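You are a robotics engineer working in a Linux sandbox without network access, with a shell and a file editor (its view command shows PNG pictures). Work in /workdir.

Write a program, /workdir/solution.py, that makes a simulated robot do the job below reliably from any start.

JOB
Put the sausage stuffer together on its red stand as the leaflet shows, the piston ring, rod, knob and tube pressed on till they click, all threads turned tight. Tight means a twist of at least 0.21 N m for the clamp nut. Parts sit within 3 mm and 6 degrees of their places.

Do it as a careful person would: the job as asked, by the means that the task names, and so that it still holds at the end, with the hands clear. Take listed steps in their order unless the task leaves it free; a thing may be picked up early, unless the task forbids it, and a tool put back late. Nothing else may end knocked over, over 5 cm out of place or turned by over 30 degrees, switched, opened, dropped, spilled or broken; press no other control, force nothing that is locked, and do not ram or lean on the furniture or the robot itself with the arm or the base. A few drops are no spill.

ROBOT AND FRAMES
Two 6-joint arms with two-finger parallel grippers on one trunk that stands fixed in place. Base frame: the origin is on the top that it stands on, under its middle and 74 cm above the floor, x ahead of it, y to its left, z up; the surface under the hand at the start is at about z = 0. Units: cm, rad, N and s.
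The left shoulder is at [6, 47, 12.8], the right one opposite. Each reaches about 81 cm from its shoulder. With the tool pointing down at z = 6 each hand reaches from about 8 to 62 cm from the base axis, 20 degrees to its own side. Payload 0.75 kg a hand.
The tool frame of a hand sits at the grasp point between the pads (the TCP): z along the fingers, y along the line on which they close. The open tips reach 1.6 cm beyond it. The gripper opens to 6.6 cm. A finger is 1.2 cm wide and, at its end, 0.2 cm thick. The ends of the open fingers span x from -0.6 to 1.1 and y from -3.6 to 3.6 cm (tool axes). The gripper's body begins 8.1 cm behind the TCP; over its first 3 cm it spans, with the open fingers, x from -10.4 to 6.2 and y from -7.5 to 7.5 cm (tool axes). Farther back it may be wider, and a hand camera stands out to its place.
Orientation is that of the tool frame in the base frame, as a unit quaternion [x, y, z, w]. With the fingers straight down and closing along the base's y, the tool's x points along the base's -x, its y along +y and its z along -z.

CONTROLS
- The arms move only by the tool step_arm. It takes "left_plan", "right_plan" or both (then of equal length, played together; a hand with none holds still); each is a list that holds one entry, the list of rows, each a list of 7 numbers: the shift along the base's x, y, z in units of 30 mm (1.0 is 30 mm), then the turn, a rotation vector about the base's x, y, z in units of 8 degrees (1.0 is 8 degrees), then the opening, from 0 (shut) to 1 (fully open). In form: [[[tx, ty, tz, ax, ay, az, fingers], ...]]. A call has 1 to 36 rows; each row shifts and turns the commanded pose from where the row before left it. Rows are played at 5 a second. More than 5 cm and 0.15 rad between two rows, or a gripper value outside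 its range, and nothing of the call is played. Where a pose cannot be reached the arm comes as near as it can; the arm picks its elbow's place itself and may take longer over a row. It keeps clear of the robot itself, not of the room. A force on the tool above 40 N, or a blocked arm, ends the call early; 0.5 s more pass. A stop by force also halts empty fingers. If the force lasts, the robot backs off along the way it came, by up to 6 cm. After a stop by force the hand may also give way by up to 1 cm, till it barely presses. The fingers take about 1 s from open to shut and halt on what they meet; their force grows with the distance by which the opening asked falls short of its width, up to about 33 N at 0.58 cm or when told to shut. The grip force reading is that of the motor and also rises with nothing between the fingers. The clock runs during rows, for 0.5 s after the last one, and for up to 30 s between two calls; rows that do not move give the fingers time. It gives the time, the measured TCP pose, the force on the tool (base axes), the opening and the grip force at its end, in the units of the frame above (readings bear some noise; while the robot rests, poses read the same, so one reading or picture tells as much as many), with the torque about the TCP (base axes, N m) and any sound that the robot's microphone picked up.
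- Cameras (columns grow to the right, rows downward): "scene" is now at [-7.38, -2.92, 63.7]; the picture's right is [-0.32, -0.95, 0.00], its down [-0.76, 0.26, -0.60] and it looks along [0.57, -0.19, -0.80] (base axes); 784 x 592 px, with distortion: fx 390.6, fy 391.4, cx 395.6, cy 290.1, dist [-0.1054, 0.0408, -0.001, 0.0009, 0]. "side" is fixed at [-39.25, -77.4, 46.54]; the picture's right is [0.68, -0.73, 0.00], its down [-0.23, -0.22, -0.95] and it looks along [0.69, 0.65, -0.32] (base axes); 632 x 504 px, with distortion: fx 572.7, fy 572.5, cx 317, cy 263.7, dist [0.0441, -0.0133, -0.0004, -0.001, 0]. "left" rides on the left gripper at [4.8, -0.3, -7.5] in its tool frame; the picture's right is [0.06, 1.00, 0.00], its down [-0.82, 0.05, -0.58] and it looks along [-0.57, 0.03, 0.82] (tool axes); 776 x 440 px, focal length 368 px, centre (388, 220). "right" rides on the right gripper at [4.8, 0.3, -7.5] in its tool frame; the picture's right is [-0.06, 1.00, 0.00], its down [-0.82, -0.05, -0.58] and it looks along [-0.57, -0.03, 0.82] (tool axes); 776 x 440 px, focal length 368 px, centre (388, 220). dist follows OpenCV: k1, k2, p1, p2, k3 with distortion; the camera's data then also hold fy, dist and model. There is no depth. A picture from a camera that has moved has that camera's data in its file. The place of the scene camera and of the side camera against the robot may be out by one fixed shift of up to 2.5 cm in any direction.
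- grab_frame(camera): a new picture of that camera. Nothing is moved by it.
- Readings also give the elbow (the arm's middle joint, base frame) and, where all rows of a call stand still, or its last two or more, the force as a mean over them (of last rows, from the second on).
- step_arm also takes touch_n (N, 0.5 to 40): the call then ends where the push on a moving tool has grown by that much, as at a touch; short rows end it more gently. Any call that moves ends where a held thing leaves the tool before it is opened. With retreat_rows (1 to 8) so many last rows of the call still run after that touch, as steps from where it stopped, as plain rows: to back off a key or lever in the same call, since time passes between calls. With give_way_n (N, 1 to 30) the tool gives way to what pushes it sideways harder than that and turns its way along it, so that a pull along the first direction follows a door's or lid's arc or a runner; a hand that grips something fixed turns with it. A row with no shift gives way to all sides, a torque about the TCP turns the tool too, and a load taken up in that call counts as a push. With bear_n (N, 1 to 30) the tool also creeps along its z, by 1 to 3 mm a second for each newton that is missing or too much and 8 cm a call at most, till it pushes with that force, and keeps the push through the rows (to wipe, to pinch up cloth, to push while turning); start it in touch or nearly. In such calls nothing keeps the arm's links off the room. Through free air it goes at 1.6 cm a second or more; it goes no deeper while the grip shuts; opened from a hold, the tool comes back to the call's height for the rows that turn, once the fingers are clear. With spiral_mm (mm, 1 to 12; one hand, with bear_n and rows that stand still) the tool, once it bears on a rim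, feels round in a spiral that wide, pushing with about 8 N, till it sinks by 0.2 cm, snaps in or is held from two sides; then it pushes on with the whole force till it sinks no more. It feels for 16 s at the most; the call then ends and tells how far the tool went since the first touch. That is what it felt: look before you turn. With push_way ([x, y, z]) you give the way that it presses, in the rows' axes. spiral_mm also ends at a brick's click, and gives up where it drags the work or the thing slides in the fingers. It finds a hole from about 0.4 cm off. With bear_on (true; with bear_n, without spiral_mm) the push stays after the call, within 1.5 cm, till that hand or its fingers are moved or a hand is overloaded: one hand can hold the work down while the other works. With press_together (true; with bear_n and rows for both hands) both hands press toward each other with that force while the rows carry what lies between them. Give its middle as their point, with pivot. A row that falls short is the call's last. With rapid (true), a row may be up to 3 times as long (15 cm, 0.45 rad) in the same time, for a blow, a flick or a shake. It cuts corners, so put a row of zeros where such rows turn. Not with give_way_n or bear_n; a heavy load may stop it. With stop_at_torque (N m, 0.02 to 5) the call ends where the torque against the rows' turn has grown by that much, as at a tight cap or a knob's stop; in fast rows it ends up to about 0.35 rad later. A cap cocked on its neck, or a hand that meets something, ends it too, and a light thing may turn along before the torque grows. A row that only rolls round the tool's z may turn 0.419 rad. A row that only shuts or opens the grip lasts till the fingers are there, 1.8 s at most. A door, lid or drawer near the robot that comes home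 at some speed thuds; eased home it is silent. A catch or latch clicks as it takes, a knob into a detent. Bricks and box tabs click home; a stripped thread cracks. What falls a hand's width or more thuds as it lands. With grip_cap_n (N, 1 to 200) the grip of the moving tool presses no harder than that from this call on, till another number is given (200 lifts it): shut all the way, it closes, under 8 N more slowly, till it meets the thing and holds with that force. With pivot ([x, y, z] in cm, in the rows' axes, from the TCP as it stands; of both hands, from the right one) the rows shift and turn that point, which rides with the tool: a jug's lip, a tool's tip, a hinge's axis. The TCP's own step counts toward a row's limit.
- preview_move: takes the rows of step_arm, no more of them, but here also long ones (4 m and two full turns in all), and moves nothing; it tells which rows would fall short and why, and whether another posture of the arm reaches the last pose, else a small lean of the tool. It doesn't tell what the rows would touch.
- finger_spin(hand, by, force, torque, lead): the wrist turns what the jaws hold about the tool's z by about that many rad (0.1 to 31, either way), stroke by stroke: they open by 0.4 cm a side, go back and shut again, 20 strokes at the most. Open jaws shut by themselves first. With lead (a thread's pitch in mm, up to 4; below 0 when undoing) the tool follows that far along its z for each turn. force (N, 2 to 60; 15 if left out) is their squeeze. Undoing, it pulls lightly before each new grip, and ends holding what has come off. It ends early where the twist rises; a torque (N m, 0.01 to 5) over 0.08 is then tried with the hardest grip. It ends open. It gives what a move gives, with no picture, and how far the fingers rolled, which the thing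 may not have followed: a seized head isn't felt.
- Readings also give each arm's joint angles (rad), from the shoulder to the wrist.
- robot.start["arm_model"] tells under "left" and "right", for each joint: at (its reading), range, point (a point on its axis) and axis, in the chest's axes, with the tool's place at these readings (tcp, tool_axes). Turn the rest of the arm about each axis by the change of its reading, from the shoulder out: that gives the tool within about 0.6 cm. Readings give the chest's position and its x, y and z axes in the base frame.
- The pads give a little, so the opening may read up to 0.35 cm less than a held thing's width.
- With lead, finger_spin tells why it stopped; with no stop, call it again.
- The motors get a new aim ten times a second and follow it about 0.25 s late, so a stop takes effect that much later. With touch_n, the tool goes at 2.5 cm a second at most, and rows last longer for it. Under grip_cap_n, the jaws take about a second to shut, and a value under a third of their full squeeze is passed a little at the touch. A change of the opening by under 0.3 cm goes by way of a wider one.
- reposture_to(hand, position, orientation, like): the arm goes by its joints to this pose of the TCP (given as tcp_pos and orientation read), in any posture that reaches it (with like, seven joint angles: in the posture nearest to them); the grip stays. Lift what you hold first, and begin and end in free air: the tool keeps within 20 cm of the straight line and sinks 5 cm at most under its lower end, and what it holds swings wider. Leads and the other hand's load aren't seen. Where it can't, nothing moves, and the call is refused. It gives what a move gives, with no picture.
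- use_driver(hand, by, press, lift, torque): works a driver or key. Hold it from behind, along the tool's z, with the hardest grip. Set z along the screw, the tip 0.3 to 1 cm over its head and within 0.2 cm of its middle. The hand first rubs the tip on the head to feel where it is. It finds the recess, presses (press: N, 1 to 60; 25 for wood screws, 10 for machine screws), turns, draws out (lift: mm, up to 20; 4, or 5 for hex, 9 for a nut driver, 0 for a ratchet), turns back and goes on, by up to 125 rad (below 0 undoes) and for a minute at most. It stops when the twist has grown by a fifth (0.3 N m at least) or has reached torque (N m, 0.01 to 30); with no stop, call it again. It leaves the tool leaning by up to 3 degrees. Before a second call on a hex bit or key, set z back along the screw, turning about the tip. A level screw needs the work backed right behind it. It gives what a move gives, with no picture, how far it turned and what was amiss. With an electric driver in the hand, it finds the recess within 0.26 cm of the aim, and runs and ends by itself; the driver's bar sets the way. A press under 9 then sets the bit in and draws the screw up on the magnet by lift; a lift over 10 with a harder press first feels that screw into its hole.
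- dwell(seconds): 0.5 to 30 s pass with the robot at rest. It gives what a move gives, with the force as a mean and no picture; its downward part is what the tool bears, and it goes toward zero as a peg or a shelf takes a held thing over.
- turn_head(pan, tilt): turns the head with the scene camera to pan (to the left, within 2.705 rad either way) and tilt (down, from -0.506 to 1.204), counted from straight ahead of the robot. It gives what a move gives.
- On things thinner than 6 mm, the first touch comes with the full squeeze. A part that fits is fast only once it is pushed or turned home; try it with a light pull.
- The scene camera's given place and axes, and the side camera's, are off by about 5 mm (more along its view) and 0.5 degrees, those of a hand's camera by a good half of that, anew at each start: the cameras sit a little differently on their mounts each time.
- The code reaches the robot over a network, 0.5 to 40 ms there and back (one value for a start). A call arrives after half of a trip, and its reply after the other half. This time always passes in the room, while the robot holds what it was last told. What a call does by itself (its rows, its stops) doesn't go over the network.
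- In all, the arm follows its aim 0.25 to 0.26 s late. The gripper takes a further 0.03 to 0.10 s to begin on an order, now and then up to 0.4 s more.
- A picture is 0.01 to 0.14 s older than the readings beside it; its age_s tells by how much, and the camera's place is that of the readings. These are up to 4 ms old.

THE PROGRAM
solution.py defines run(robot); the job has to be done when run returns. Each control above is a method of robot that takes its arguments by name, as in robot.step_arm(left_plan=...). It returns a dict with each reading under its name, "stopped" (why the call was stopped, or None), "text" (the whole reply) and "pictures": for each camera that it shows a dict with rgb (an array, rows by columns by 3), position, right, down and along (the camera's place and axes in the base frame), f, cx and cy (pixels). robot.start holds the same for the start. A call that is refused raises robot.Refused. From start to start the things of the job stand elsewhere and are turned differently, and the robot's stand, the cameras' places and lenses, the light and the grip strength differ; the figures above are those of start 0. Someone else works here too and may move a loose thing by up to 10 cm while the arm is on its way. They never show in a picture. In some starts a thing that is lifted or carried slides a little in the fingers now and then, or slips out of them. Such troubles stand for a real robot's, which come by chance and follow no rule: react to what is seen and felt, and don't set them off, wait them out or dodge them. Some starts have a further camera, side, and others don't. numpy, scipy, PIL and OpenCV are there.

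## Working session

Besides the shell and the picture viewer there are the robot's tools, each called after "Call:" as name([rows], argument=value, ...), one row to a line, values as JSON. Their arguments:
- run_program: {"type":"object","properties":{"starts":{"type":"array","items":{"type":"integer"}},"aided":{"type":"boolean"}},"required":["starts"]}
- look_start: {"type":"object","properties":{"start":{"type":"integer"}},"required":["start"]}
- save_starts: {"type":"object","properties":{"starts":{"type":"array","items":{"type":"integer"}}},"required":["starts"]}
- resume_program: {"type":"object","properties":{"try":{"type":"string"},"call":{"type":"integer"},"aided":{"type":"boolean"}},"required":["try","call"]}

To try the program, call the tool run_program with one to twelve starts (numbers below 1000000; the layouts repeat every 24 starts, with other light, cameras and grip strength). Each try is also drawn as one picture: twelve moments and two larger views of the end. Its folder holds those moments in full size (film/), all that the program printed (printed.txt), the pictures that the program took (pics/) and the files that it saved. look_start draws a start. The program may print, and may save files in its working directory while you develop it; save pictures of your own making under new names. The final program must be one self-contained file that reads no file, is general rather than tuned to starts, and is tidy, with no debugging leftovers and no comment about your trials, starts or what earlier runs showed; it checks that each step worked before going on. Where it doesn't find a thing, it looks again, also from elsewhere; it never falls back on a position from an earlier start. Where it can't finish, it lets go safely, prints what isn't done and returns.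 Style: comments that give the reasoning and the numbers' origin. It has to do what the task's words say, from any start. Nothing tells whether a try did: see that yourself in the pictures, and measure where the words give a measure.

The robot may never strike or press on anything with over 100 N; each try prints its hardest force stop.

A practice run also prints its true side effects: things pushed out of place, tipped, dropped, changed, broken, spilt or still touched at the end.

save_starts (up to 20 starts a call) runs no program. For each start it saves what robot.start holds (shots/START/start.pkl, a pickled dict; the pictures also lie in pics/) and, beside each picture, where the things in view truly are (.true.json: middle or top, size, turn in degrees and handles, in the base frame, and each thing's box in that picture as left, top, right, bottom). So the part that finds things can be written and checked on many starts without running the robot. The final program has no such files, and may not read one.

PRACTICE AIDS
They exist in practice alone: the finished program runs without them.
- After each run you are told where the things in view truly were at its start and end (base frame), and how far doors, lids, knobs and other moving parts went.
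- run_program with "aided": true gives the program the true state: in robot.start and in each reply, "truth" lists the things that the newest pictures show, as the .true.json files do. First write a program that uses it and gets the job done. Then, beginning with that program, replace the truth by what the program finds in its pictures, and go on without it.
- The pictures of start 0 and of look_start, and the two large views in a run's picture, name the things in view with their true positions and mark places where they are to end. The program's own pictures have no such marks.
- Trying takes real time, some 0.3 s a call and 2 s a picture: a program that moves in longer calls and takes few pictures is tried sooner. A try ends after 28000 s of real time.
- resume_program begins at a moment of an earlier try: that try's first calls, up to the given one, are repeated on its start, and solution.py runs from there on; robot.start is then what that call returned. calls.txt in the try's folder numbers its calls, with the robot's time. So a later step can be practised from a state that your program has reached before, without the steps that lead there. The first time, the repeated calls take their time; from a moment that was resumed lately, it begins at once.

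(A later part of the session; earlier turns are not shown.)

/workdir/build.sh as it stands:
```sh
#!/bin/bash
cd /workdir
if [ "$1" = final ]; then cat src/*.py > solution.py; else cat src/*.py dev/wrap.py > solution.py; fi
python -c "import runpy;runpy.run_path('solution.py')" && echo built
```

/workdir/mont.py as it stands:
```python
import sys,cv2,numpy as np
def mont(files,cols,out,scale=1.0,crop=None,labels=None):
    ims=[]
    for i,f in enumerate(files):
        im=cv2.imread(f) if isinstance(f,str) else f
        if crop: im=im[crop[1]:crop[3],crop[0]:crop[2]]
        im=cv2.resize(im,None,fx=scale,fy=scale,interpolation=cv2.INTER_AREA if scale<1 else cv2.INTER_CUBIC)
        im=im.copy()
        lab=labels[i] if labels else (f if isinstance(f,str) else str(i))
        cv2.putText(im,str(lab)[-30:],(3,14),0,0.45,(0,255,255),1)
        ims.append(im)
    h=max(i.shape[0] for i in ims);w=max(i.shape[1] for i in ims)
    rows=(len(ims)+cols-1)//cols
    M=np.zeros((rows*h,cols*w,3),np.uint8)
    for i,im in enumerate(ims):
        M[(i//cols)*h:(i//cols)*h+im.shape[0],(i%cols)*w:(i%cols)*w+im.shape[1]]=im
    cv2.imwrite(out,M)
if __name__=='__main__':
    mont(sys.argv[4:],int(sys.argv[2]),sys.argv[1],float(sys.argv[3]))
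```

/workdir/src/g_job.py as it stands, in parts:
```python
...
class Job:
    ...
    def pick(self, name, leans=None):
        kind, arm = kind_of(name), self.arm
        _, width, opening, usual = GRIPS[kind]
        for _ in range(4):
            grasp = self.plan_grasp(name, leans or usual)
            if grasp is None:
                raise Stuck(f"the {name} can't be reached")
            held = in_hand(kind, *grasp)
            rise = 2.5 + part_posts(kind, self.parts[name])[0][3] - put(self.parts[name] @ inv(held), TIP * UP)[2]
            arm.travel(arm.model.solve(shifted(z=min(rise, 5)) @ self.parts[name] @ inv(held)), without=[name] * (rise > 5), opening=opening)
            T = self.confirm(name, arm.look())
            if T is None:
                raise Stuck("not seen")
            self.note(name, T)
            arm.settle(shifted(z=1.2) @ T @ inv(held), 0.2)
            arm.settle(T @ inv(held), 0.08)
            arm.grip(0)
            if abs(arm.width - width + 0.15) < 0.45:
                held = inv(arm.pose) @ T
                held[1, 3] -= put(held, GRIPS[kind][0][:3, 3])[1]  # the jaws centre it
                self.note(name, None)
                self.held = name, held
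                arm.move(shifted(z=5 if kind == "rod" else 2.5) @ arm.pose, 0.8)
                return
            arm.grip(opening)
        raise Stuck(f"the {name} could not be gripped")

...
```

```bash
cd /workdir; cat src/d_kin.py src/d_kin2.py src/e_room.py dev/wrap.py dev/lib.py
```

```text
# ---------------------------------------------------------------- the arm's model

JOINTS = [0, 1, 3, 4, 5, 6]  # the reading at index 2 belongs to no joint


class Kinematics:
    """The right arm as its model gives it, and as it truly is: each joint is off by a
    constant and sags with the weight that it carries."""

    def __init__(self, model, chest):
        self.rest = np.array(model["at"])[JOINTS]
        self.points = np.array(model["point"])[JOINTS] + chest
        self.axes = unit(np.array(model["axis"])[JOINTS])
        self.limits = np.array(model["range"])[JOINTS]
        u, _, v = np.linalg.svd(np.array(model["tool_axes"]).T)
        self.tool = pose(np.array(model["tcp"]) + chest, u @ v)
        self.offset, self.sag = np.zeros(6), np.zeros(6)

    def forward(self, q):
        """Tool pose, and each joint's axis and a point on it."""
        R, t, axes, points = EYE[:3, :3], np.zeros(3), [], []
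        for axis, point, angle in zip(self.axes, self.points, q - self.rest):
            axes.append(R @ axis)
            points.append(R @ point + t)
            R = R @ rot(axis * angle)
            t = points[-1] - R @ point
        return pose(t, R) @ self.tool, np.array(axes), np.array(points)

    def jacobian(self, q):
        T, axes, points = self.forward(q)
        return T, np.c_[np.cross(axes, T[:3, 3] - points), axes].T

    def load(self, q):
        """Gravity's torque on each joint, in units of the hand's weight at 30 cm. The hand's
        mass lies about 12 cm behind the TCP; forearm and upper arm weigh about as much."""
        T, axes, points = self.forward(q)
        masses = [(1, 0.3 * points[1] + 0.7 * points[2]), (2, points[3]), (5, put(T, [0, 0, -12]))]
        return sum(-np.cross(axes, middle - points)[:, 2] * (np.arange(6) <= last)
                   for last, middle in masses) / 30

    def bent(self, q):
        return q + self.offset + self.sag * self.load(q)

    def true(self, q):
        return self.forward(self.bent(q))[0]

    def solve(self, goal, q=None):
        """The readings at which the tool truly has this pose, or None: those near q, or
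        else those with the elbow up and the wrist within half a turn of its middle."""
        fresh = q is None
        if fresh:
            way = goal[:2, 3] - 20 * goal[:2, 2] - self.points[0, :2]  # to the wrist
            waist = np.arctan2(way[1], way[0])
            q = np.array([waist, 0, 1.5, 0, 1.4, waist - np.arctan2(-goal[0, 1], goal[1, 1])])
        for _ in range(20):
            if fresh:
                q[5] = (q[5] + np.pi) % (2 * np.pi) - np.pi
            T, J = self.jacobian(self.bent(q))
            error = twist_to(goal, T)
            if np.abs(error).max() < 2e-4:
                # Keep off the joints' ends, and off the stretched elbow, where the arm is soft.
                inside = (q > self.limits[:, 0] + 0.04) & (q < self.limits[:, 1] - 0.04)
                return q if inside.all() and q[2] > 0.45 and q[4] > 0.15 else None
            step = np.linalg.lstsq(J, error, rcond=1e-5)[0]
            q = q + step * min(1, 0.5 / np.abs(step).max())
        return None


class Calibration:
    """Fits an arm's joint offsets and sag, its camera's mount and the stand's place to all
    pictures of the stand at once. What a picture says is kept as a sighting:
    (readings, stand in the camera's frame, information and pull along the stand's axes)."""

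    # Expected sizes: offsets of some degrees, sag of one, and the mount as the fingers show it.
    SIGMA = np.r_[[0.06] * 6, [0.02] * 6, [0.03] * 3, [0.003] * 3]

    def __init__(self, kinematics, mount, stand, stand_doubt):
        self.kinematics, self.sightings = kinematics, []
        self.first_mount = self.mount = mount
        self.first_stand = self.stand = stand
        self.sigma = np.r_[self.SIGMA, stand_doubt]
        self.x = np.zeros(21)

    def camera(self, q):
        return self.kinematics.true(q) @ self.mount

    def play(self, q, point, joint_doubt=0.0006):
        """Covariance of the twist, about `point`, by which a picture may differ from the model.
        The default is the encoders' step of 1.5 mrad and the readings' rounding."""
        T, J = self.kinematics.jacobian(self.kinematics.bent(q))
        J = carry(T[:3, 3], point) @ J * joint_doubt
        return J @ J.T + spread(0.015, 0.04)

    def sight(self, picture, q, others=(), reach=2):
        """Fit the stand in one picture, near to where the model expects it."""
        picture.camera = self.camera(q)
        doubt = self.play(q, self.stand[:3, 3], 0.001 * reach)
        T = fit([picture], SOLIDS["stand"], self.stand, doubt, others, (max(reach, 4), reach))[0]
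        information, pull, share = picture.evidence(SOLIDS["stand"], T, others, reach)
        A = in_axes(T)
        return (q, inv(picture.camera) @ T, A.T @ information @ A, A.T @ pull), share

    def solve(self):
        model = self.kinematics
        for _ in range(2):
            normal, right = np.diag(self.sigma ** -2), -self.x / self.sigma ** 2
            at, A = self.stand[:3, 3], in_axes(self.stand)
            for q, seen, information, pull in self.sightings:
                T, J = model.jacobian(model.bent(q))
                camera = T @ self.mount
                J = carry(T[:3, 3], at) @ J
                G = -np.c_[J, J * model.load(q), carry(camera[:3, 3], at) @ in_axes(T), -np.eye(6)[:, [0, 1, 5]]]
                information = A @ information @ A.T
                pull = A @ pull + information @ twist_to(camera @ seen, self.stand)
                soften = G.T @ inv(np.eye(6) + information @ self.play(q, at))
                normal, right = normal + soften @ information @ G, right + soften @ pull
            self.x += np.linalg.solve(normal, right)
            model.offset, model.sag = self.x[:6], self.x[6:12]
            self.mount = nudge(self.first_mount, self.x[12:18])
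            self.stand = nudge(self.first_stand, np.r_[self.x[18:20], 0, 0, 0, self.x[20]])

    def begin(self, pictures, readings):
        """From where the red lies down to sub-pixel edges. Returns the share of outline found."""
        for _ in range(2):
            self.sightings = []
            for picture, q in zip(pictures, readings):
                picture.camera = self.camera(q)
                T = spot_stand(picture, self.stand)
                information = in_axes(T).T @ inv(spread([0.4, 0.4, 3], 10, picture.camera)) @ in_axes(T)
                self.sightings.append((q, inv(picture.camera) @ T, information, np.zeros(6)))
            self.solve()
        for reach in 12, 12, 8, 8, 6, 6, 4, 4, 3, 2, 2:
            self.sightings, shares = map(list, zip(*(self.sight(p, q, (), reach)
                                                     for p, q in zip(pictures, readings))))
            self.solve()
        for picture, q in zip(pictures, readings):
            picture.camera = self.camera(q)
        return np.mean(shares)


def measure_mount(frames, nominal, opening):
    """The camera's true place against the fingers. They are dark and stay put while the
    background changes, so a bright percentile of all frames shows just their outline."""
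    outline = dict(frames[0], rgb=np.percentile([f["rgb"] for f in frames], 75, axis=0))
    edges, doubt = finger_edges(opening), spread(0.3, 0.2)
    T = fit([Picture(outline, nominal)], edges, EYE, doubt, (), (36, 30, 20, 12, 8, 4))[0]
    T = fit([Picture(f, nominal) for f in frames], edges, EYE, doubt, (), (4, 3, 2), T)[0]
    return inv(T) @ nominal


# ---------------------------------------------------------------- keeping clear

def box_points(low, high):
    """Points on a box's faces, close enough that a tie rod can't pass far between them."""
    points = grid(*(np.linspace(a, b, int((b - a) / 1.2) + 2) for a, b in zip(low, high)))
    return points[(np.isclose(points, low) | np.isclose(points, high)).any(1)]


# The gripper behind its fingers, in the tool frame, as measured with the other hand's camera:
# rail, its top plate, motor, the unused camera with its strut, the hand camera, the wrist.
HAND_BODY = np.vstack([box_points(*box) for box in [
    ((-2.4, -7.5, -10.7), (2.4, 7.5, -8.1)), ((-3.5, -3.5, -10.7), (3.5, 3.5, -10)),
    ((-2.5, -1.8, -14), (2.5, 1.8, -10.7)), ((-10.4, -2.1, -14.5), (-5, 2.1, -10.2)),
    ((-5, -1, -13), (-2.5, 1, -10.5)), ((3.5, -1.2, -9.5), (6.2, 1.2, -6.8)),
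    ((-2.7, -2.7, -20), (2.7, 2.7, -14))]])
# One finger in slices: z, its reach along x, and along y beyond half the opening.
FINGER = np.vstack([grid(np.linspace(x0, x1, 5), np.linspace(y0, y1, 3), [z]) for z, x0, x1, y0, y1 in [
    (1.6, -0.3, 0.85, 0, 0.2), (0.6, -0.6, 1.1, 0.1, 0.55), (-0.5, -0.95, 1.3, 0.2, 1.0),
    (-2, -1.5, 1.7, 0.35, 1.6), (-3.5, -2.0, 2.3, 0.5, 2.3), (-5, -2.6, 3.0, 0.6, 2.8),
    (-6.5, -2.6, 3.0, 0.3, 2.8), (-8, -2, 2, 0.3, 2.8)]])
# The forearm's underside, as (along it from the wrist, sideways, down): motors, then the tube.
FOREARM = [grid(np.arange(-2, 12, 1.2), span(4.4, 1.1), [2.3]), grid(np.arange(11.5, 28, 1.2), span(2.2, 1.1), [1.7])]
TIP = 1.6  # the fingertips' reach beyond the TCP


def hand_points(opening):
    finger = FINGER + [0, opening / 2, 0]
    return np.vstack([HAND_BODY, finger, finger * [1, -1, 1]])


def part_points(kind):
    return np.vstack([s.edges(100 * np.ones(3))[0][::3] for s in SOLIDS[kind]])


def part_posts(kind, T):
    """Upright cylinders (x, y, radius, top) that enclose a part."""
    points = put(T, part_points(kind))
    if kind == "yoke":
        spine, radius = put(T, grid(span(5.6, 1.4), [0], [0])), 2.15
    elif abs(T[2, 2]) < 0.9:
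        spine = put(T, np.linspace(0, 2, 8)[:, None] * middle_of(kind)[:3, 3])
        radius = SOLIDS[kind][0].outline[:, 0].max()
    else:
        spine, radius = T[None, :3, 3], norm(points[:, :2] - T[:2, 3], axis=1).max()
    return [(x, y, radius, points[:, 2].max()) for x, y, _ in spine]


class Room:
    """What the arms must keep clear of: upright cylinders by name, and the leaning leaflet."""

    LEAFLET_LEAN, LEAFLET_TOP = 0.58, 26.5  # cm back for each cm up, and its height

    def __init__(self):
        self.leaflet_foot = np.inf
        # The head's pole, and each arm's base plate and shoulder.
        self.posts = {"robot": [(0, 0, 5.5, 10), (-2, 0, 4, 70)]
                      + [(6, y, r, top) for y in (-47, 47) for r, top in ((11, 2.5), (6.8, 18))]}

    def add_stand(self, T):
        posts = [(0, 0, 3.6, 6.4), (-4.2, 0, 1.55, 4.55), (-5.6, 0, 1.1, 4.1)]
        posts += [(x, y, 1.9, 0.9) for x in span(3.4, 3.4) for y in span(6, 3)]
        ties = [(0, y, 0.4, TIE_ROD_TOP) for y in (-TIE_ROD_Y, TIE_ROD_Y)]
        for name, local in ("stand", posts), ("tie rods", ties):
            self.posts[name] = [(*put(T, [x, y, 0])[:2], r, top) for x, y, r, top in local]

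    def gap(self, points, without=()):
        """The least distance from the points to anything but the table and the named things."""
        posts = np.array([p for name, group in self.posts.items() if name not in without for p in group])
        low, high = points.min(0) - 5, points.max(0) + 5
        posts = posts[(posts[:, 3] > low[2]) & ((posts[:, :2] + posts[:, 2:3] > low[:2])
                                                & (posts[:, :2] - posts[:, 2:3] < high[:2])).all(1)]
        x, y, z = points.T[:, :, None]
        to_posts = np.maximum(np.hypot(x - posts[:, 0], y - posts[:, 1]) - posts[:, 2], z - posts[:, 3])
        before = (self.leaflet_foot + self.LEAFLET_LEAN * z - x) / np.hypot(1, self.LEAFLET_LEAN)
        return min(to_posts.min(initial=5), np.maximum(before, z - self.LEAFLET_TOP).min())

    def arm_gap(self, kinematics, q, points, without=()):
        """The same for an arm: its forearm, and `points` that ride with its tool."""
        T, axes, joints = kinematics.forward(kinematics.bent(q))
        forearm = np.vstack([joints[4] + local @ [-axes[3], side, np.cross(side, axes[3])]
                             for local, side in zip(FOREARM, (axes[4], axes[2]))])
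        return min(self.gap(put(T, points), without), self.gap(forearm, without),
                   put(T, HAND_BODY)[:, 2].min())


def downward(heading, lean=0.0):
    """Tool pose with the fingers down. Its camera looks along `heading` (degrees from x),
    and the fingers lean that way by `lean`, about the line on which they close."""
    return turned(z=heading) @ turned(y=180 - lean)




# ======== development wrapper (not part of the final program)
import pickle as _pk, time as _tm, traceback as _tb, os as _os, re as _re
np.set_printoptions(precision=2, suppress=True, linewidth=220)
_LOG, _FITS, _ST = [], [], {"job": None, "n": 0}
_NAMES={'base seal':'seal','stuffer barrel':'barrel','piston':'piston','yoke bar':'yoke','guide bush':'bush','piston ring':'ring','push rod':'rod','clamp nut':'nut','palm knob':'knob','stuffing tube':'tube'}
_STD = ("t:", "left_", "right_", "chest", "head", "right joints", "left joints", "truth")
class _Rec:
    def __init__(s, robot):
        s._r, s.start, s.Refused = robot, robot.start, robot.Refused
    def __getattr__(s, name):
        def call(**kw):
            r = getattr(s._r, name)(**kw)
            _ST["n"] += 1
            e = {k: v for k, v in r.items() if k != "pictures"}
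            pics = {c: dict(p, rgb=cv2.imencode(".png", p["rgb"])[1]) for c, p in (r.get("pictures") or {}).items()}
            for c, p in (r.get("pictures") or {}).items(): _ST["last"] = (_ST["n"], p["rgb"]); _IDS[id(p["rgb"])] = _ST["n"]; _KEEP.append(p["rgb"]); del _KEEP[:-40]
            job = _ST["job"]
            _LOG.append(dict(n=_ST["n"], name=name, kw=kw, r=e, pics=pics, aim=None if job is None else job.arm.aim))
            if name != "grab_frame":
                sd = "left" if "left_plan" in kw or kw.get("hand") == "left" else "right"
                extra = " | ".join(l for l in r["text"].split("\n") if l.strip() and not l.startswith(_STD))
                rows = len(kw.get(sd + "_plan", [[]])[0]); opt = {k: v for k, v in kw.items() if "plan" not in k}
                print(f"  #{_ST['n']} t{r.get('t')} {name[:4]} {sd[0]}{rows} {opt or ''} p{r.get(sd+'_tcp_pos')} F{r.get(sd+'_force')} w{r.get(sd+'_gripper_width')} g{r.get(sd+'_finger_force')} {extra[:400]}")
            elif r.get("truth") and job is not None and job.arm.calibration:
                S = job.stand; G = shifted(6, -47) @ inv(pose(R=S[:3, :3])) @ shifted(-6, 47); c = (G @ S)[:3, 3]
                near = [(f"{_NAMES[t['name']]}", np.round(np.array(t["centre"]) - c, 2).tolist(), t["tilt"]) for t in r["truth"] if t["name"] in _NAMES and (_NAMES[t["name"]] == _ST.get("cur"))]
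                print(f"  #{_ST['n']} pic truth", near)
            return r
        return call
_IDS, _KEEP = {}, []
_fit = fit
def fit(pictures, solids, guess, doubt, others=(), *a, **k):
    out = _fit(pictures, solids, guess, doubt, others, *a, **k)
    import sys
    who = sys._getframe(1).f_code.co_name
    if who not in ("sight", "search", "measure_mount"):
        name = next((n for n, s in SOLIDS.items() if s is solids), "other"); job = _ST["job"]; p = pictures[-1]
        rel = twist_to(inv(job.stand) @ out[0], EYE); d = twist_to(out[0], guess)
        ax = job.stand[:3, :3].T @ out[0][:3, 2]
        print(f"    fit {who} {name} share {out[1]:.2f} moved mm{d[:3]*10} deg{np.degrees(d[3:])} at{rel[:3]} axis{np.degrees(ax[:2])} sd{np.sqrt(np.diag(out[2]))[:3]*10}")
        _FITS.append(dict(n=_IDS.get(id(p.rgb)), who=who, name=name, guess=guess, doubt=doubt, T=out[0], share=out[1], camera=p.camera, mount=job.arm.calibration.mount, width=job.arm.width,
                          others=[(next((n for n, s in SOLIDS.items() if s is so), None), T) for so, T in others], table=p.table, q=job.arm.q, stand=job.stand))
    return out
def _trace(cls, *names):
    for n in names:
        if not hasattr(cls, n): continue
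        def make(f, n):
            def g(self, *a, **k):
                if a and isinstance(a[0], str): _ST["cur"] = a[0].split()[0]
                print(f"> {n} {[x for x in a if isinstance(x,(str,int,float))]} cpu{_tm.process_time():.0f}")
                r = f(self, *a, **k)
                if isinstance(r, (tuple, float, bool, int)) and len(str(r)) < 80: print(f"< {n} {r}")
                if n == "survey":
                    print("stand", self.stand[:2, 3], np.degrees(rotvec(self.stand[:3, :3])[2]), "cal", self.arm.calibration.x[:12] * 1e3, "foot", self.room.leaflet_foot, "clutter", len(self.room.posts["clutter"]))
                    print({k: T[:3, 3].round(1).tolist() for k, T in self.parts.items()})
                return r
            return g
        setattr(cls, n, make(getattr(cls, n), n))
_trace(Job, *globals().get("_TRACED", "survey pick plan_grasp bring let_go hunt relay press_down spin check".split()))
_init = Job.__init__
def _new(self, robot):
    _init(self, robot); _ST["job"] = self
Job.__init__ = _new
_run = run
def run(robot):
    st = robot.start
    _LOG.append(dict(n=0, name="start", kw={}, r={k: v for k, v in st.items() if k != "pictures"}, pics={c: dict(p, rgb=cv2.imencode(".png", p["rgb"])[1]) for c, p in (st.get("pictures") or {}).items()}))
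    try:
        import contextlib
        with open("trace.txt", "w", buffering=1) as f, contextlib.redirect_stdout(f):
            try: _run(_Rec(robot))
            except Exception: print(_tb.format_exc())
    finally:
        _pk.dump(dict(log=_LOG, fits=_FITS), open("log.pkl", "wb"))
        T = open("trace.txt").read().split("\n")
        print("\n".join([l[:300] for l in T if l and not l.startswith((" ", ">", "<", "{", "stand "))][-12:]))
import glob,pickle,sys,os
sys.path.insert(0,'/workdir')
from mont import mont
for _f in sorted(glob.glob('/workdir/src/*.py')): exec(compile(open(_f).read(),_f,'exec'))
from scipy.spatial.transform import Rotation as Ro
np.set_printoptions(precision=2,suppress=True,linewidth=200)
def drawn(pic,bodies,s=1,gamma=.6,box=None,others=(),mask=False):
    im=(255*(pic.rgb[...,::-1]/255.)**gamma).astype(np.uint8)
    if mask: im[...,0][pic.open==0]=160
    im=cv2.resize(im,None,fx=s,fy=s,interpolation=cv2.INTER_CUBIC);U=[]
    for k,(so,T) in enumerate(bodies):
        P,n=pic.outline(so,T,[b for j,b in enumerate(bodies) if j!=k]+list(others));u=pic.project(P);U.append(u)
        for v in u: cv2.circle(im,tuple(np.round((v+.5)*s-.5).astype(int)),1 if s>2 else 0,((255,255,0),(0,255,255),(255,0,255))[k%3],-1)
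    if box is not None:
        if np.isscalar(box): c=pic.project(bodies[0][1][:3,3]) if not len(U[0]) else (U[0].min(0)+U[0].max(0))/2;box=(int(c[0]),int(c[1]),box,box)
        im=cv2.getRectSubPix(im,(2*box[2]*s,2*box[3]*s),(box[0]*s-.5,box[1]*s-.5))
    return im
NAMES={'base seal':'seal','stuffer barrel':'barrel','piston':'piston','yoke bar':'yoke','guide bush':'bush','piston ring':'ring','push rod':'rod','clamp nut':'nut','palm knob':'knob','stuffing tube':'tube'}
def true_pose(t):
    if t['name']=='stuffing tube': return shifted(*t['centre'])@turned(z=t['yaw']-90)@turned(y=t['tilt'])@shifted(z=-5)
    return shifted(*t['centre'][:2],t['foot_top_z'][0])@turned(z=t['yaw'])
def true_bodies(truth): return [(NAMES[t['name']],true_pose(t)) for t in truth if t['name'] in NAMES]
```

Call:
run_program(starts=[0,6,9,22], aided=true)

```text
start 0: the program ran to its end; ended at 27 s after 20 calls; force stops 0; side effects: none; picture: runs/009_start0/film.png
truly, at the start (base frame, cm): base seal middle [31.4, -47.0, 2.0], turned 89.0 degrees; stuffer barrel middle [42.1, -4.0, 6.3], turned -154.0 degrees; piston middle [14.8, -3.5, 1.7], turned 92.0 degrees; yoke bar middle [20.2, -33.0, 0.6], turned -20.0 degrees; guide bush middle [20.3, -24.4, 1.0], turned 6.0 degrees; piston ring middle [40.7, -47.3, 2.1], turned 89.0 degrees; push rod middle [48.2, -47.5, 8.3], turned 89.0 degrees; clamp nut middle [30.0, -8.6, 0.8], turned -50.0 degrees; clamp nut middle [36.0, 5.9, 0.8], turned 88.0 degrees; palm knob middle [26.8, -16.4, 1.7], turned 33.0 degrees; stuffing tube middle [43.2, -35.6, 1.2], turned -60.0 degrees; walnut base middle [32.4, 41.7, 5.7], turned -90.0 degrees; candle middle [29.9, 67.0, 4.4], turned 90.0 degrees; candle middle [36.9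, 67.0, 4.4], turned 90.0 degrees; candle cup middle [45.4, 34.2, 1.6], turned 90.0 degrees; candle middle [43.9, 67.0, 4.4], turned 90.0 degrees
truly, at the end (base frame, cm): base seal middle [31.4, -47.0, 2.0], turned 89.0 degrees; stuffer barrel middle [42.1, -4.0, 6.3], turned -154.0 degrees; piston middle [14.8, -3.5, 1.7], turned 92.0 degrees; yoke bar middle [20.2, -33.0, 0.6], turned -20.0 degrees; guide bush middle [20.3, -24.4, 1.0], turned 6.0 degrees; piston ring middle [40.7, -47.3, 2.1], turned 89.0 degrees; push rod middle [48.2, -47.5, 8.3], turned 89.0 degrees; clamp nut middle [30.0, -8.6, 0.8], turned -50.0 degrees; clamp nut middle [36.0, 5.9, 0.8], turned 88.0 degrees; palm knob middle [26.8, -16.4, 1.7], turned 33.0 degrees; stuffing tube middle [43.2, -35.6, 1.2], turned -60.0 degrees; parts rest middle [39.2, -47.2, 1.9], turned -1.0 degrees; walnut base middle [32.4, 41.7, 5.7], turned -90.0 degrees; candle middle [29.9, 67.0, 4.4], turned 90.0 degrees; candle middle [36.9, 67.0, 4.4], turned 90.0 degrees; candle cup middle [45.4, 34.2, 1.6], turned 90.0 degrees
Traceback (most recent call last):
TypeError: can't multiply sequence by non-int of type 'numpy.bool'

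start 6: the program ran to its end; ended at 30 s after 20 calls; force stops 0; side effects: none; picture: runs/009_start6/film.png
truly, at the start (base frame, cm): base seal middle [19.2, -40.0, 2.0], turned 87.0 degrees; stuffer barrel middle [46.5, -17.0, 6.3], turned -166.0 degrees; piston middle [11.2, -14.8, 1.7], turned -149.0 degrees; yoke bar middle [26.3, -9.2, 0.6], turned -115.0 degrees; guide bush middle [46.5, 5.4, 1.0], turned 82.0 degrees; piston ring middle [28.5, -40.5, 2.1], turned 87.0 degrees; push rod middle [36.0, -41.0, 8.3], turned 87.0 degrees; clamp nut middle [30.6, -27.5, 0.8], turned -74.0 degrees; clamp nut middle [28.3, 1.8, 0.8], turned 52.0 degrees; palm knob middle [39.0, -3.0, 1.7], turned 8.0 degrees; stuffing tube middle [44.0, -25.9, 1.2], turned -74.0 degrees; walnut base middle [32.4, 46.7, 5.7], turned -90.0 degrees; candle cup middle [45.4, 39.2, 1.6], turned 90.0 degrees; parts rest middle [27.0, -40.4, 1.9], turned -3.0 degrees; leaflet middle [62.3, 46.7, 13.3], turned -90.0 degrees; candle middle [36.9, 72.0, 4.4], turned 90.0 degrees
truly, at the end (base frame, cm): base seal middle [19.2, -40.0, 2.0], turned 87.0 degrees; stuffer barrel middle [46.5, -17.0, 6.3], turned -166.0 degrees; piston middle [11.2, -14.8, 1.7], turned -149.0 degrees; yoke bar middle [26.3, -9.2, 0.6], turned -115.0 degrees; guide bush middle [46.5, 5.4, 1.0], turned 82.0 degrees; piston ring middle [28.5, -40.5, 2.1], turned 87.0 degrees; push rod middle [36.0, -41.0, 8.3], turned 87.0 degrees; clamp nut middle [30.6, -27.5, 0.8], turned -74.0 degrees; clamp nut middle [28.3, 1.8, 0.8], turned 52.0 degrees; palm knob middle [39.0, -3.0, 1.7], turned 8.0 degrees; stuffing tube middle [44.0, -25.9, 1.2], turned -74.0 degrees; walnut base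 middle [32.4, 46.7, 5.7], turned -90.0 degrees; parts rest middle [27.0, -40.4, 1.9], turned -3.0 degrees; candle cup middle [45.4, 39.2, 1.6], turned 90.0 degrees; leaflet middle [62.3, 46.7, 13.3], turned -90.0 degrees; candle middle [36.9, 72.0, 4.4], turned 90.0 degrees
Traceback (most recent call last):
TypeError: can't multiply sequence by non-int of type 'numpy.bool'

start 9: the program ran to its end; ended at 28 s after 20 calls; force stops 0; side effects: none; picture: runs/009_start9/film.png
truly, at the start (base frame, cm): base seal middle [10.2, -33.5, 2.0], turned 88.0 degrees; stuffer barrel middle [30.0, 2.9, 6.3], turned -96.0 degrees; piston middle [20.4, -1.5, 1.7], turned 177.0 degrees; yoke bar middle [12.5, -21.6, 0.6], turned 168.0 degrees; guide bush middle [39.1, -5.0, 1.0], turned 68.0 degrees; piston ring middle [19.5, -33.9, 2.1], turned 88.0 degrees; push rod middle [27.0, -34.2, 8.3], turned 88.0 degrees; clamp nut middle [12.4, -8.3, 0.8], turned 118.0 degrees; clamp nut middle [12.7, -14.2, 0.8], turned -51.0 degrees; palm knob middle [23.9, -11.4, 1.7], turned 71.0 degrees; stuffing tube middle [36.8, -27.6, 1.2], turned -53.0 degrees; walnut base middle [27.4, 46.7, 5.7], turned -90.0 degrees; candle cup middle [40.4, 39.2, 1.6], turned 90.0 degrees; leaflet middle [57.3, 46.7, 13.3], turned -90.0 degrees; parts rest middle [18.0, -33.8, 1.9], turned -2.0 degrees; candle middle [31.9, 72.0, 4.4], turned 90.0 degrees
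truly, at the end (base frame, cm): base seal middle [10.2, -33.5, 2.0], turned 88.0 degrees; stuffer barrel middle [30.0, 2.9, 6.3], turned -96.0 degrees; piston middle [20.4, -1.5, 1.7], turned 177.0 degrees; yoke bar middle [12.5, -21.6, 0.6], turned 168.0 degrees; guide bush middle [39.1, -5.0, 1.0], turned 68.0 degrees; piston ring middle [19.5, -33.9, 2.1], turned 88.0 degrees; push rod middle [27.0, -34.2, 8.3], turned 88.0 degrees; clamp nut middle [12.4, -8.3, 0.8], turned 118.0 degrees; clamp nut middle [12.7, -14.2, 0.8], turned -51.0 degrees; palm knob middle [23.9, -11.4, 1.7], turned 71.0 degrees; stuffing tube middle [36.8, -27.6, 1.2], turned -53.0 degrees; parts rest middle [18.0, -33.8, 1.9], turned -2.0 degrees; walnut base middle [27.4, 46.7, 5.7], turned -90.0 degrees; candle cup middle [40.4, 39.2, 1.6], turned 90.0 degrees; leaflet middle [57.3, 46.7, 13.3], turned -90.0 degrees; leaflet middle [55.4, -14.8, 13.3], turned -88.0 degrees
Traceback (most recent call last):
TypeError: can't multiply sequence by non-int of type 'numpy.bool'

start 22: the program ran to its end; ended at 27 s after 20 calls; force stops 0; side effects: none; picture: runs/009_start22/film.png
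truly, at the start (base frame, cm): base seal middle [23.5, -40.6, 2.0], turned 93.0 degrees; stuffer barrel middle [21.1, -8.2, 6.3], turned -101.0 degrees; piston middle [20.3, -18.8, 1.7], turned -36.0 degrees; yoke bar middle [19.4, -29.5, 0.6], turned 5.0 degrees; guide bush middle [36.6, -3.2, 1.0], turned -156.0 degrees; piston ring middle [32.8, -40.1, 2.1], turned 93.0 degrees; push rod middle [40.2, -39.6, 8.3], turned 93.0 degrees; clamp nut middle [32.9, 10.4, 0.8], turned 32.0 degrees; clamp nut middle [43.5, -4.0, 0.8], turned 125.0 degrees; palm knob middle [22.9, 2.7, 1.7], turned 50.0 degrees; stuffing tube middle [34.5, -26.0, 1.2], turned -70.0 degrees; walnut base middle [27.4, 46.7, 5.7], turned -90.0 degrees; candle cup middle [40.4, 39.2, 1.6], turned 90.0 degrees; leaflet middle [57.3, 46.7, 13.3], turned -90.0 degrees; parts rest middle [31.3, -40.1, 1.9], turned 3.0 degrees; candle middle [31.9, 72.0, 4.4], turned 90.0 degrees
truly, at the end (base frame, cm): base seal middle [23.5, -40.6, 2.0], turned 93.0 degrees; stuffer barrel middle [21.1, -8.2, 6.3], turned -101.0 degrees; piston middle [20.3, -18.8, 1.7], turned -36.0 degrees; yoke bar middle [19.4, -29.5, 0.6], turned 5.0 degrees; guide bush middle [36.6, -3.2, 1.0], turned -156.0 degrees; piston ring middle [32.8, -40.1, 2.1], turned 93.0 degrees; push rod middle [40.2, -39.6, 8.3], turned 93.0 degrees; clamp nut middle [32.9, 10.4, 0.8], turned 32.0 degrees; clamp nut middle [43.5, -4.0, 0.8], turned 125.0 degrees; palm knob middle [22.9, 2.7, 1.7], turned 50.0 degrees; stuffing tube middle [34.5, -26.0, 1.2], turned -70.0 degrees; parts rest middle [31.3, -40.1, 1.9], turned 3.0 degrees; walnut base middle [27.4, 46.7, 5.7], turned -90.0 degrees; candle cup middle [40.4, 39.2, 1.6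], turned 90.0 degrees; leaflet middle [57.3, 46.7, 13.3], turned -90.0 degrees; candle middle [31.9, 72.0, 4.4], turned 90.0 degrees
Traceback (most recent call last):
TypeError: can't multiply sequence by non-int of type 'numpy.bool'
```

```bash
cd /workdir; cat runs/009_start0/trace.txt; sed -i 's/without=\[name\] \* (rise > 5)/without=[name] if rise > 5 else []/' src/g_job.py; ./build.sh; grep -h "^stand\|^{" runs/009_start{6,9,22}/trace.txt
```

```text
> survey [] cpu0
  #1 t3.8 step r8  p[29.26, -27.69, 27.57] F[2.2, 1.2, 6.7] w6.6 g0.0 
  #3 t5.8 step r7  p[17.69, -36.56, 36.29] F[6.2, 2.3, 8.8] w6.6 g0.1 
  #5 t7.8 step r7  p[18.27, -36.51, 27.15] F[2.6, 3.9, 8.4] w6.6 g0.0 
  #7 t9.9 step r7  p[18.12, -22.64, 27.08] F[0.8, -9.0, -7.5] w6.6 g0.1 
  #9 t12.8 step r11  p[24.47, -17.9, 26.79] F[-6.0, -9.9, -6.0] w6.6 g0.1 
  #11 t15.0 step r8  p[34.63, -19.53, 27.09] F[-12.0, -8.3, -9.3] w6.6 g0.0 
  #13 t17.7 step r10  p[25.69, -30.54, 26.54] F[8.4, 3.6, 7.0] w6.6 g0.0 
  #15 t21.5 step r16  p[35.23, -38.25, 27.06] F[-11.0, -0.5, -8.0] w6.6 g0.1 
  #17 t24.2 step r10  p[38.49, -26.0, 26.84] F[-7.9, -7.7, -5.3] w6.6 g0.0 
  #19 t26.7 step r9  p[27.17, -33.2, 27.04] F[7.5, 5.1, 7.7] w6.6 g0.0 
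    fit survey stand share 0.87 moved mm[-1.78  1.82  2.4 ] deg[-0.21 -0.23  0.83] at[-0.68 -1.37  0.24] axis[-0.23  0.21] sd[0.42 0.21 0.6 ]
stand [ 36.67 -21.31] -0.7318345324870613 cal [-12.7    7.    -3.1  -16.28  -6.72  -6.9    0.     0.27  -1.93 -11.98  -0.61   0.01] foot 52.2 clutter 444
{'barrel': [43.0, -4.6, 0.2], 'yoke': [20.7, -33.4, -0.0], 'tube': [48.5, -34.0, 1.5], 'seal': [31.8, -47.6, 1.6], 'ring': [41.1, -48.0, 1.6], 'rod': [48.6, -48.2, 1.0], 'piston': [15.7, -3.8, 0.1], 'knob': [27.6, -16.7, -0.0], 'bush': [20.9, -24.8, -0.1], 'nut 1': [30.9, -9.0, -0.0], 'nut 2': [37.1, 5.5, -0.1]}
> pick ['seal'] cpu11
> plan_grasp ['seal'] cpu11
< plan_grasp (0, 0)
Traceback (most recent call last):
  File "solution.py", line 1281, in run
    try: _run(_Rec(robot))
         ~~~~^^^^^^^^^^^^^
  File "solution.py", line 1204, in run
    job.step("seal", 4.45, 1.93, 5, [1.85], 6.6)
    ~~~~~~~~^^^^^^^^^^^^^^^^^^^^^^^^^^^^^^^^^^^^
  File "solution.py", line 1191, in step
    self.pick(name)
    ~~~~~~~~~^^^^^^
  File "solution.py", line 1261, in g
    r = f(self, *a, **k)
  File "solution.py", line 1103, in pick
    arm.travel(arm.model.solve(shifted(z=min(rise, 5)) @ self.parts[name] @ inv(held)), without=[name] * (rise > 5), opening=opening)
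                                                                                                ~~~~~~~^~~~~~~~~~~~
TypeError: can't multiply sequence by non-int of type 'numpy.bool'

built
stand [ 35.83 -15.55] 0.25627251915726157 cal [-2.2  -0.45 -8.54 16.19  1.13 11.19  0.    0.79  4.52 -9.94 -2.33  0.04] foot 52.6 clutter 718
{'barrel': [46.5, -16.7, 0.0], 'yoke': [26.1, -9.0, -0.0], 'tube': [48.9, -24.3, 1.7], 'seal': [19.1, -39.9, 1.6], 'ring': [28.4, -40.4, 1.6], 'rod': [36.0, -40.9, 0.8], 'piston': [11.0, -14.7, -0.0], 'knob': [38.9, -2.7, -0.1], 'bush': [46.4, 5.8, -0.1], 'nut 1': [30.5, -27.3, -0.0], 'nut 2': [28.2, 2.1, -0.1]}
stand [ 31.81 -16.43] -1.0726857143120387 cal [  8.96 -12.65  -0.43 -71.52 -36.26   8.3    0.     2.33   4.39  21.43  14.96  -0.01] foot 46.6 clutter 601
{'barrel': [31.3, 2.2, 0.1], 'yoke': [13.4, -21.9, 0.1], 'tube': [41.7, -25.5, 1.8], 'seal': [10.7, -33.9, 1.6], 'ring': [20.0, -34.4, 1.5], 'rod': [27.5, -34.8, 0.8], 'piston': [21.6, -1.9, -0.0], 'knob': [24.9, -11.9, -0.1], 'bush': [40.3, -5.7, -0.1], 'nut 1': [13.5, -14.5, -0.2], 'nut 2': [13.4, -8.6, -0.1]}
stand [ 31.83 -16.42] -1.4565047498689667 cal [-15.22  -8.85  -8.42 -20.87 -18.59  19.69   0.     2.37   6.6   20.77  22.01   0.03] foot 48.6 clutter 668
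{'barrel': [22.3, -8.6, 0.1], 'yoke': [20.0, -29.9, -0.1], 'tube': [40.0, -25.3, 1.7], 'seal': [23.8, -41.1, 1.7], 'ring': [33.1, -40.8, 1.7], 'rod': [40.6, -40.5, 0.7], 'piston': [21.1, -19.2, -0.1], 'knob': [24.3, 2.3, 0.0], 'bush': [37.8, -4.0, -0.0], 'nut 1': [44.7, -5.0, 0.0], 'nut 2': [34.5, 9.7, 0.0]}
```

Call:
run_program(starts=[0,9], aided=true)

```text
start 0: the program ran to its end; ended at 160 s after 128 calls; force stops 0; side effects: none; picture: runs/010_start0/film.png
truly, at the start (base frame, cm): base seal middle [31.4, -47.0, 2.0], turned 89.0 degrees; stuffer barrel middle [42.1, -4.0, 6.3], turned -154.0 degrees; piston middle [14.8, -3.5, 1.7], turned 92.0 degrees; yoke bar middle [20.2, -33.0, 0.6], turned -20.0 degrees; guide bush middle [20.3, -24.4, 1.0], turned 6.0 degrees; piston ring middle [40.7, -47.3, 2.1], turned 89.0 degrees; push rod middle [48.2, -47.5, 8.3], turned 89.0 degrees; clamp nut middle [30.0, -8.6, 0.8], turned -50.0 degrees; clamp nut middle [36.0, 5.9, 0.8], turned 88.0 degrees; palm knob middle [26.8, -16.4, 1.7], turned 33.0 degrees; stuffing tube middle [43.2, -35.6, 1.2], turned -60.0 degrees; walnut base middle [32.4, 41.7, 5.7], turned -90.0 degrees; candle middle [29.9, 67.0, 4.4], turned 90.0 degrees; candle middle [36.9, 67.0, 4.4], turned 90.0 degrees; candle cup middle [45.4, 34.2, 1.6], turned 90.0 degrees; candle middle [43.9, 67.0, 4.4], turned 90.0 degrees
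truly, at the end (base frame, cm): base seal middle [35.9, -20.8, 4.9], turned 145.0 degrees; stuffer barrel middle [42.1, -4.0, 6.3], turned -154.0 degrees; piston middle [35.7, -21.2, 6.8], turned 69.0 degrees; yoke bar middle [20.2, -33.0, 0.6], turned -20.0 degrees; guide bush middle [20.3, -24.4, 1.0], turned 6.0 degrees; piston ring middle [35.7, -21.2, 6.4], turned -174.0 degrees; push rod middle [35.7, -21.2, 14.4], turned 128.0 degrees; clamp nut middle [30.0, -8.6, 0.8], turned -50.0 degrees; clamp nut middle [36.0, 5.9, 0.8], turned 88.0 degrees; palm knob middle [26.8, -16.4, 1.7], turned 33.0 degrees; stuffing tube middle [43.2, -35.6, 1.2], turned -60.0 degrees; leaflet middle [61.1, -18.5, 13.3], turned -88.0 degrees; walnut base middle [32.4, 41.7, 5.7], turned -90.0 degrees; parts rest middle [39.2, -47.2, 1.9], turned -1.0 degrees; candle middle [29.9, 67.0, 4.4], turned 90.0 degrees; candle middle [36.9, 67.0, 4.4], turned 90.0 degrees
piston 0 0.19887780544675682
ring 0.4 0.41209711601189336
ring 0 0.07636976775951476
ring -0.3 -0.02222336729788843
ring -0.6 -0.024810173178161365
ring -0.9 -0.11153376209624155
rod 1.4 1.1199336713288481
rod 0.7 0.5710008069378638
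rod 0.3 0.5317462850766752
rod 0 0.5310885794894897
rod -0.4 0.37962655342303364
rod -0.8 0.06419963125253325

start 9: the program ran to its end; ended at 85 s after 65 calls; force stops 0; side effects: stuffer piston is still touched; picture: runs/010_start9/film.png
truly, at the start (base frame, cm): base seal middle [10.2, -33.5, 2.0], turned 88.0 degrees; stuffer barrel middle [30.0, 2.9, 6.3], turned -96.0 degrees; piston middle [20.4, -1.5, 1.7], turned 177.0 degrees; yoke bar middle [12.5, -21.6, 0.6], turned 168.0 degrees; guide bush middle [39.1, -5.0, 1.0], turned 68.0 degrees; piston ring middle [19.5, -33.9, 2.1], turned 88.0 degrees; push rod middle [27.0, -34.2, 8.3], turned 88.0 degrees; clamp nut middle [12.4, -8.3, 0.8], turned 118.0 degrees; clamp nut middle [12.7, -14.2, 0.8], turned -51.0 degrees; palm knob middle [23.9, -11.4, 1.7], turned 71.0 degrees; stuffing tube middle [36.8, -27.6, 1.2], turned -53.0 degrees; walnut base middle [27.4, 46.7, 5.7], turned -90.0 degrees; candle cup middle [40.4, 39.2, 1.6], turned 90.0 degrees; leaflet middle [57.3, 46.7, 13.3], turned -90.0 degrees; parts rest middle [18.0, -33.8, 1.9], turned -2.0 degrees; candle middle [31.9, 72.0, 4.4], turned 90.0 degrees
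truly, at the end (base frame, cm): base seal middle [30.9, -15.7, 4.9], turned 76.0 degrees; stuffer barrel middle [30.0, 2.9, 6.3], turned -96.0 degrees; piston middle [20.5, -1.4, 4.1], turned 177.0 degrees; yoke bar middle [12.5, -21.6, 0.6], turned 168.0 degrees; guide bush middle [39.1, -5.0, 1.0], turned 68.0 degrees; piston ring middle [19.5, -33.9, 2.1], turned 88.0 degrees; push rod middle [27.0, -34.2, 8.3], turned 88.0 degrees; clamp nut middle [12.4, -8.3, 0.8], turned 118.0 degrees; clamp nut middle [12.7, -14.2, 0.8], turned -51.0 degrees; palm knob middle [23.9, -11.4, 1.7], turned 71.0 degrees; stuffing tube middle [36.8, -27.6, 1.2], turned -53.0 degrees; antler sleeve middle [20.4, 16.5, 1.7], turned 90.0 degrees; antler sleeve middle [27.4, 16.5, 1.7], turned 140.0 degrees; antler sleeve middle [34.4, 16.5, 1.7], turned -170.0 degrees; drip pan middle [20.4, 24.7, 0.6], turned 90.0 degrees; knobbly antler crown middle [41.9, 16.5, 1.3], turned 90.0 degrees
seal 1.85 1.8537757375588444
Traceback (most recent call last):
```

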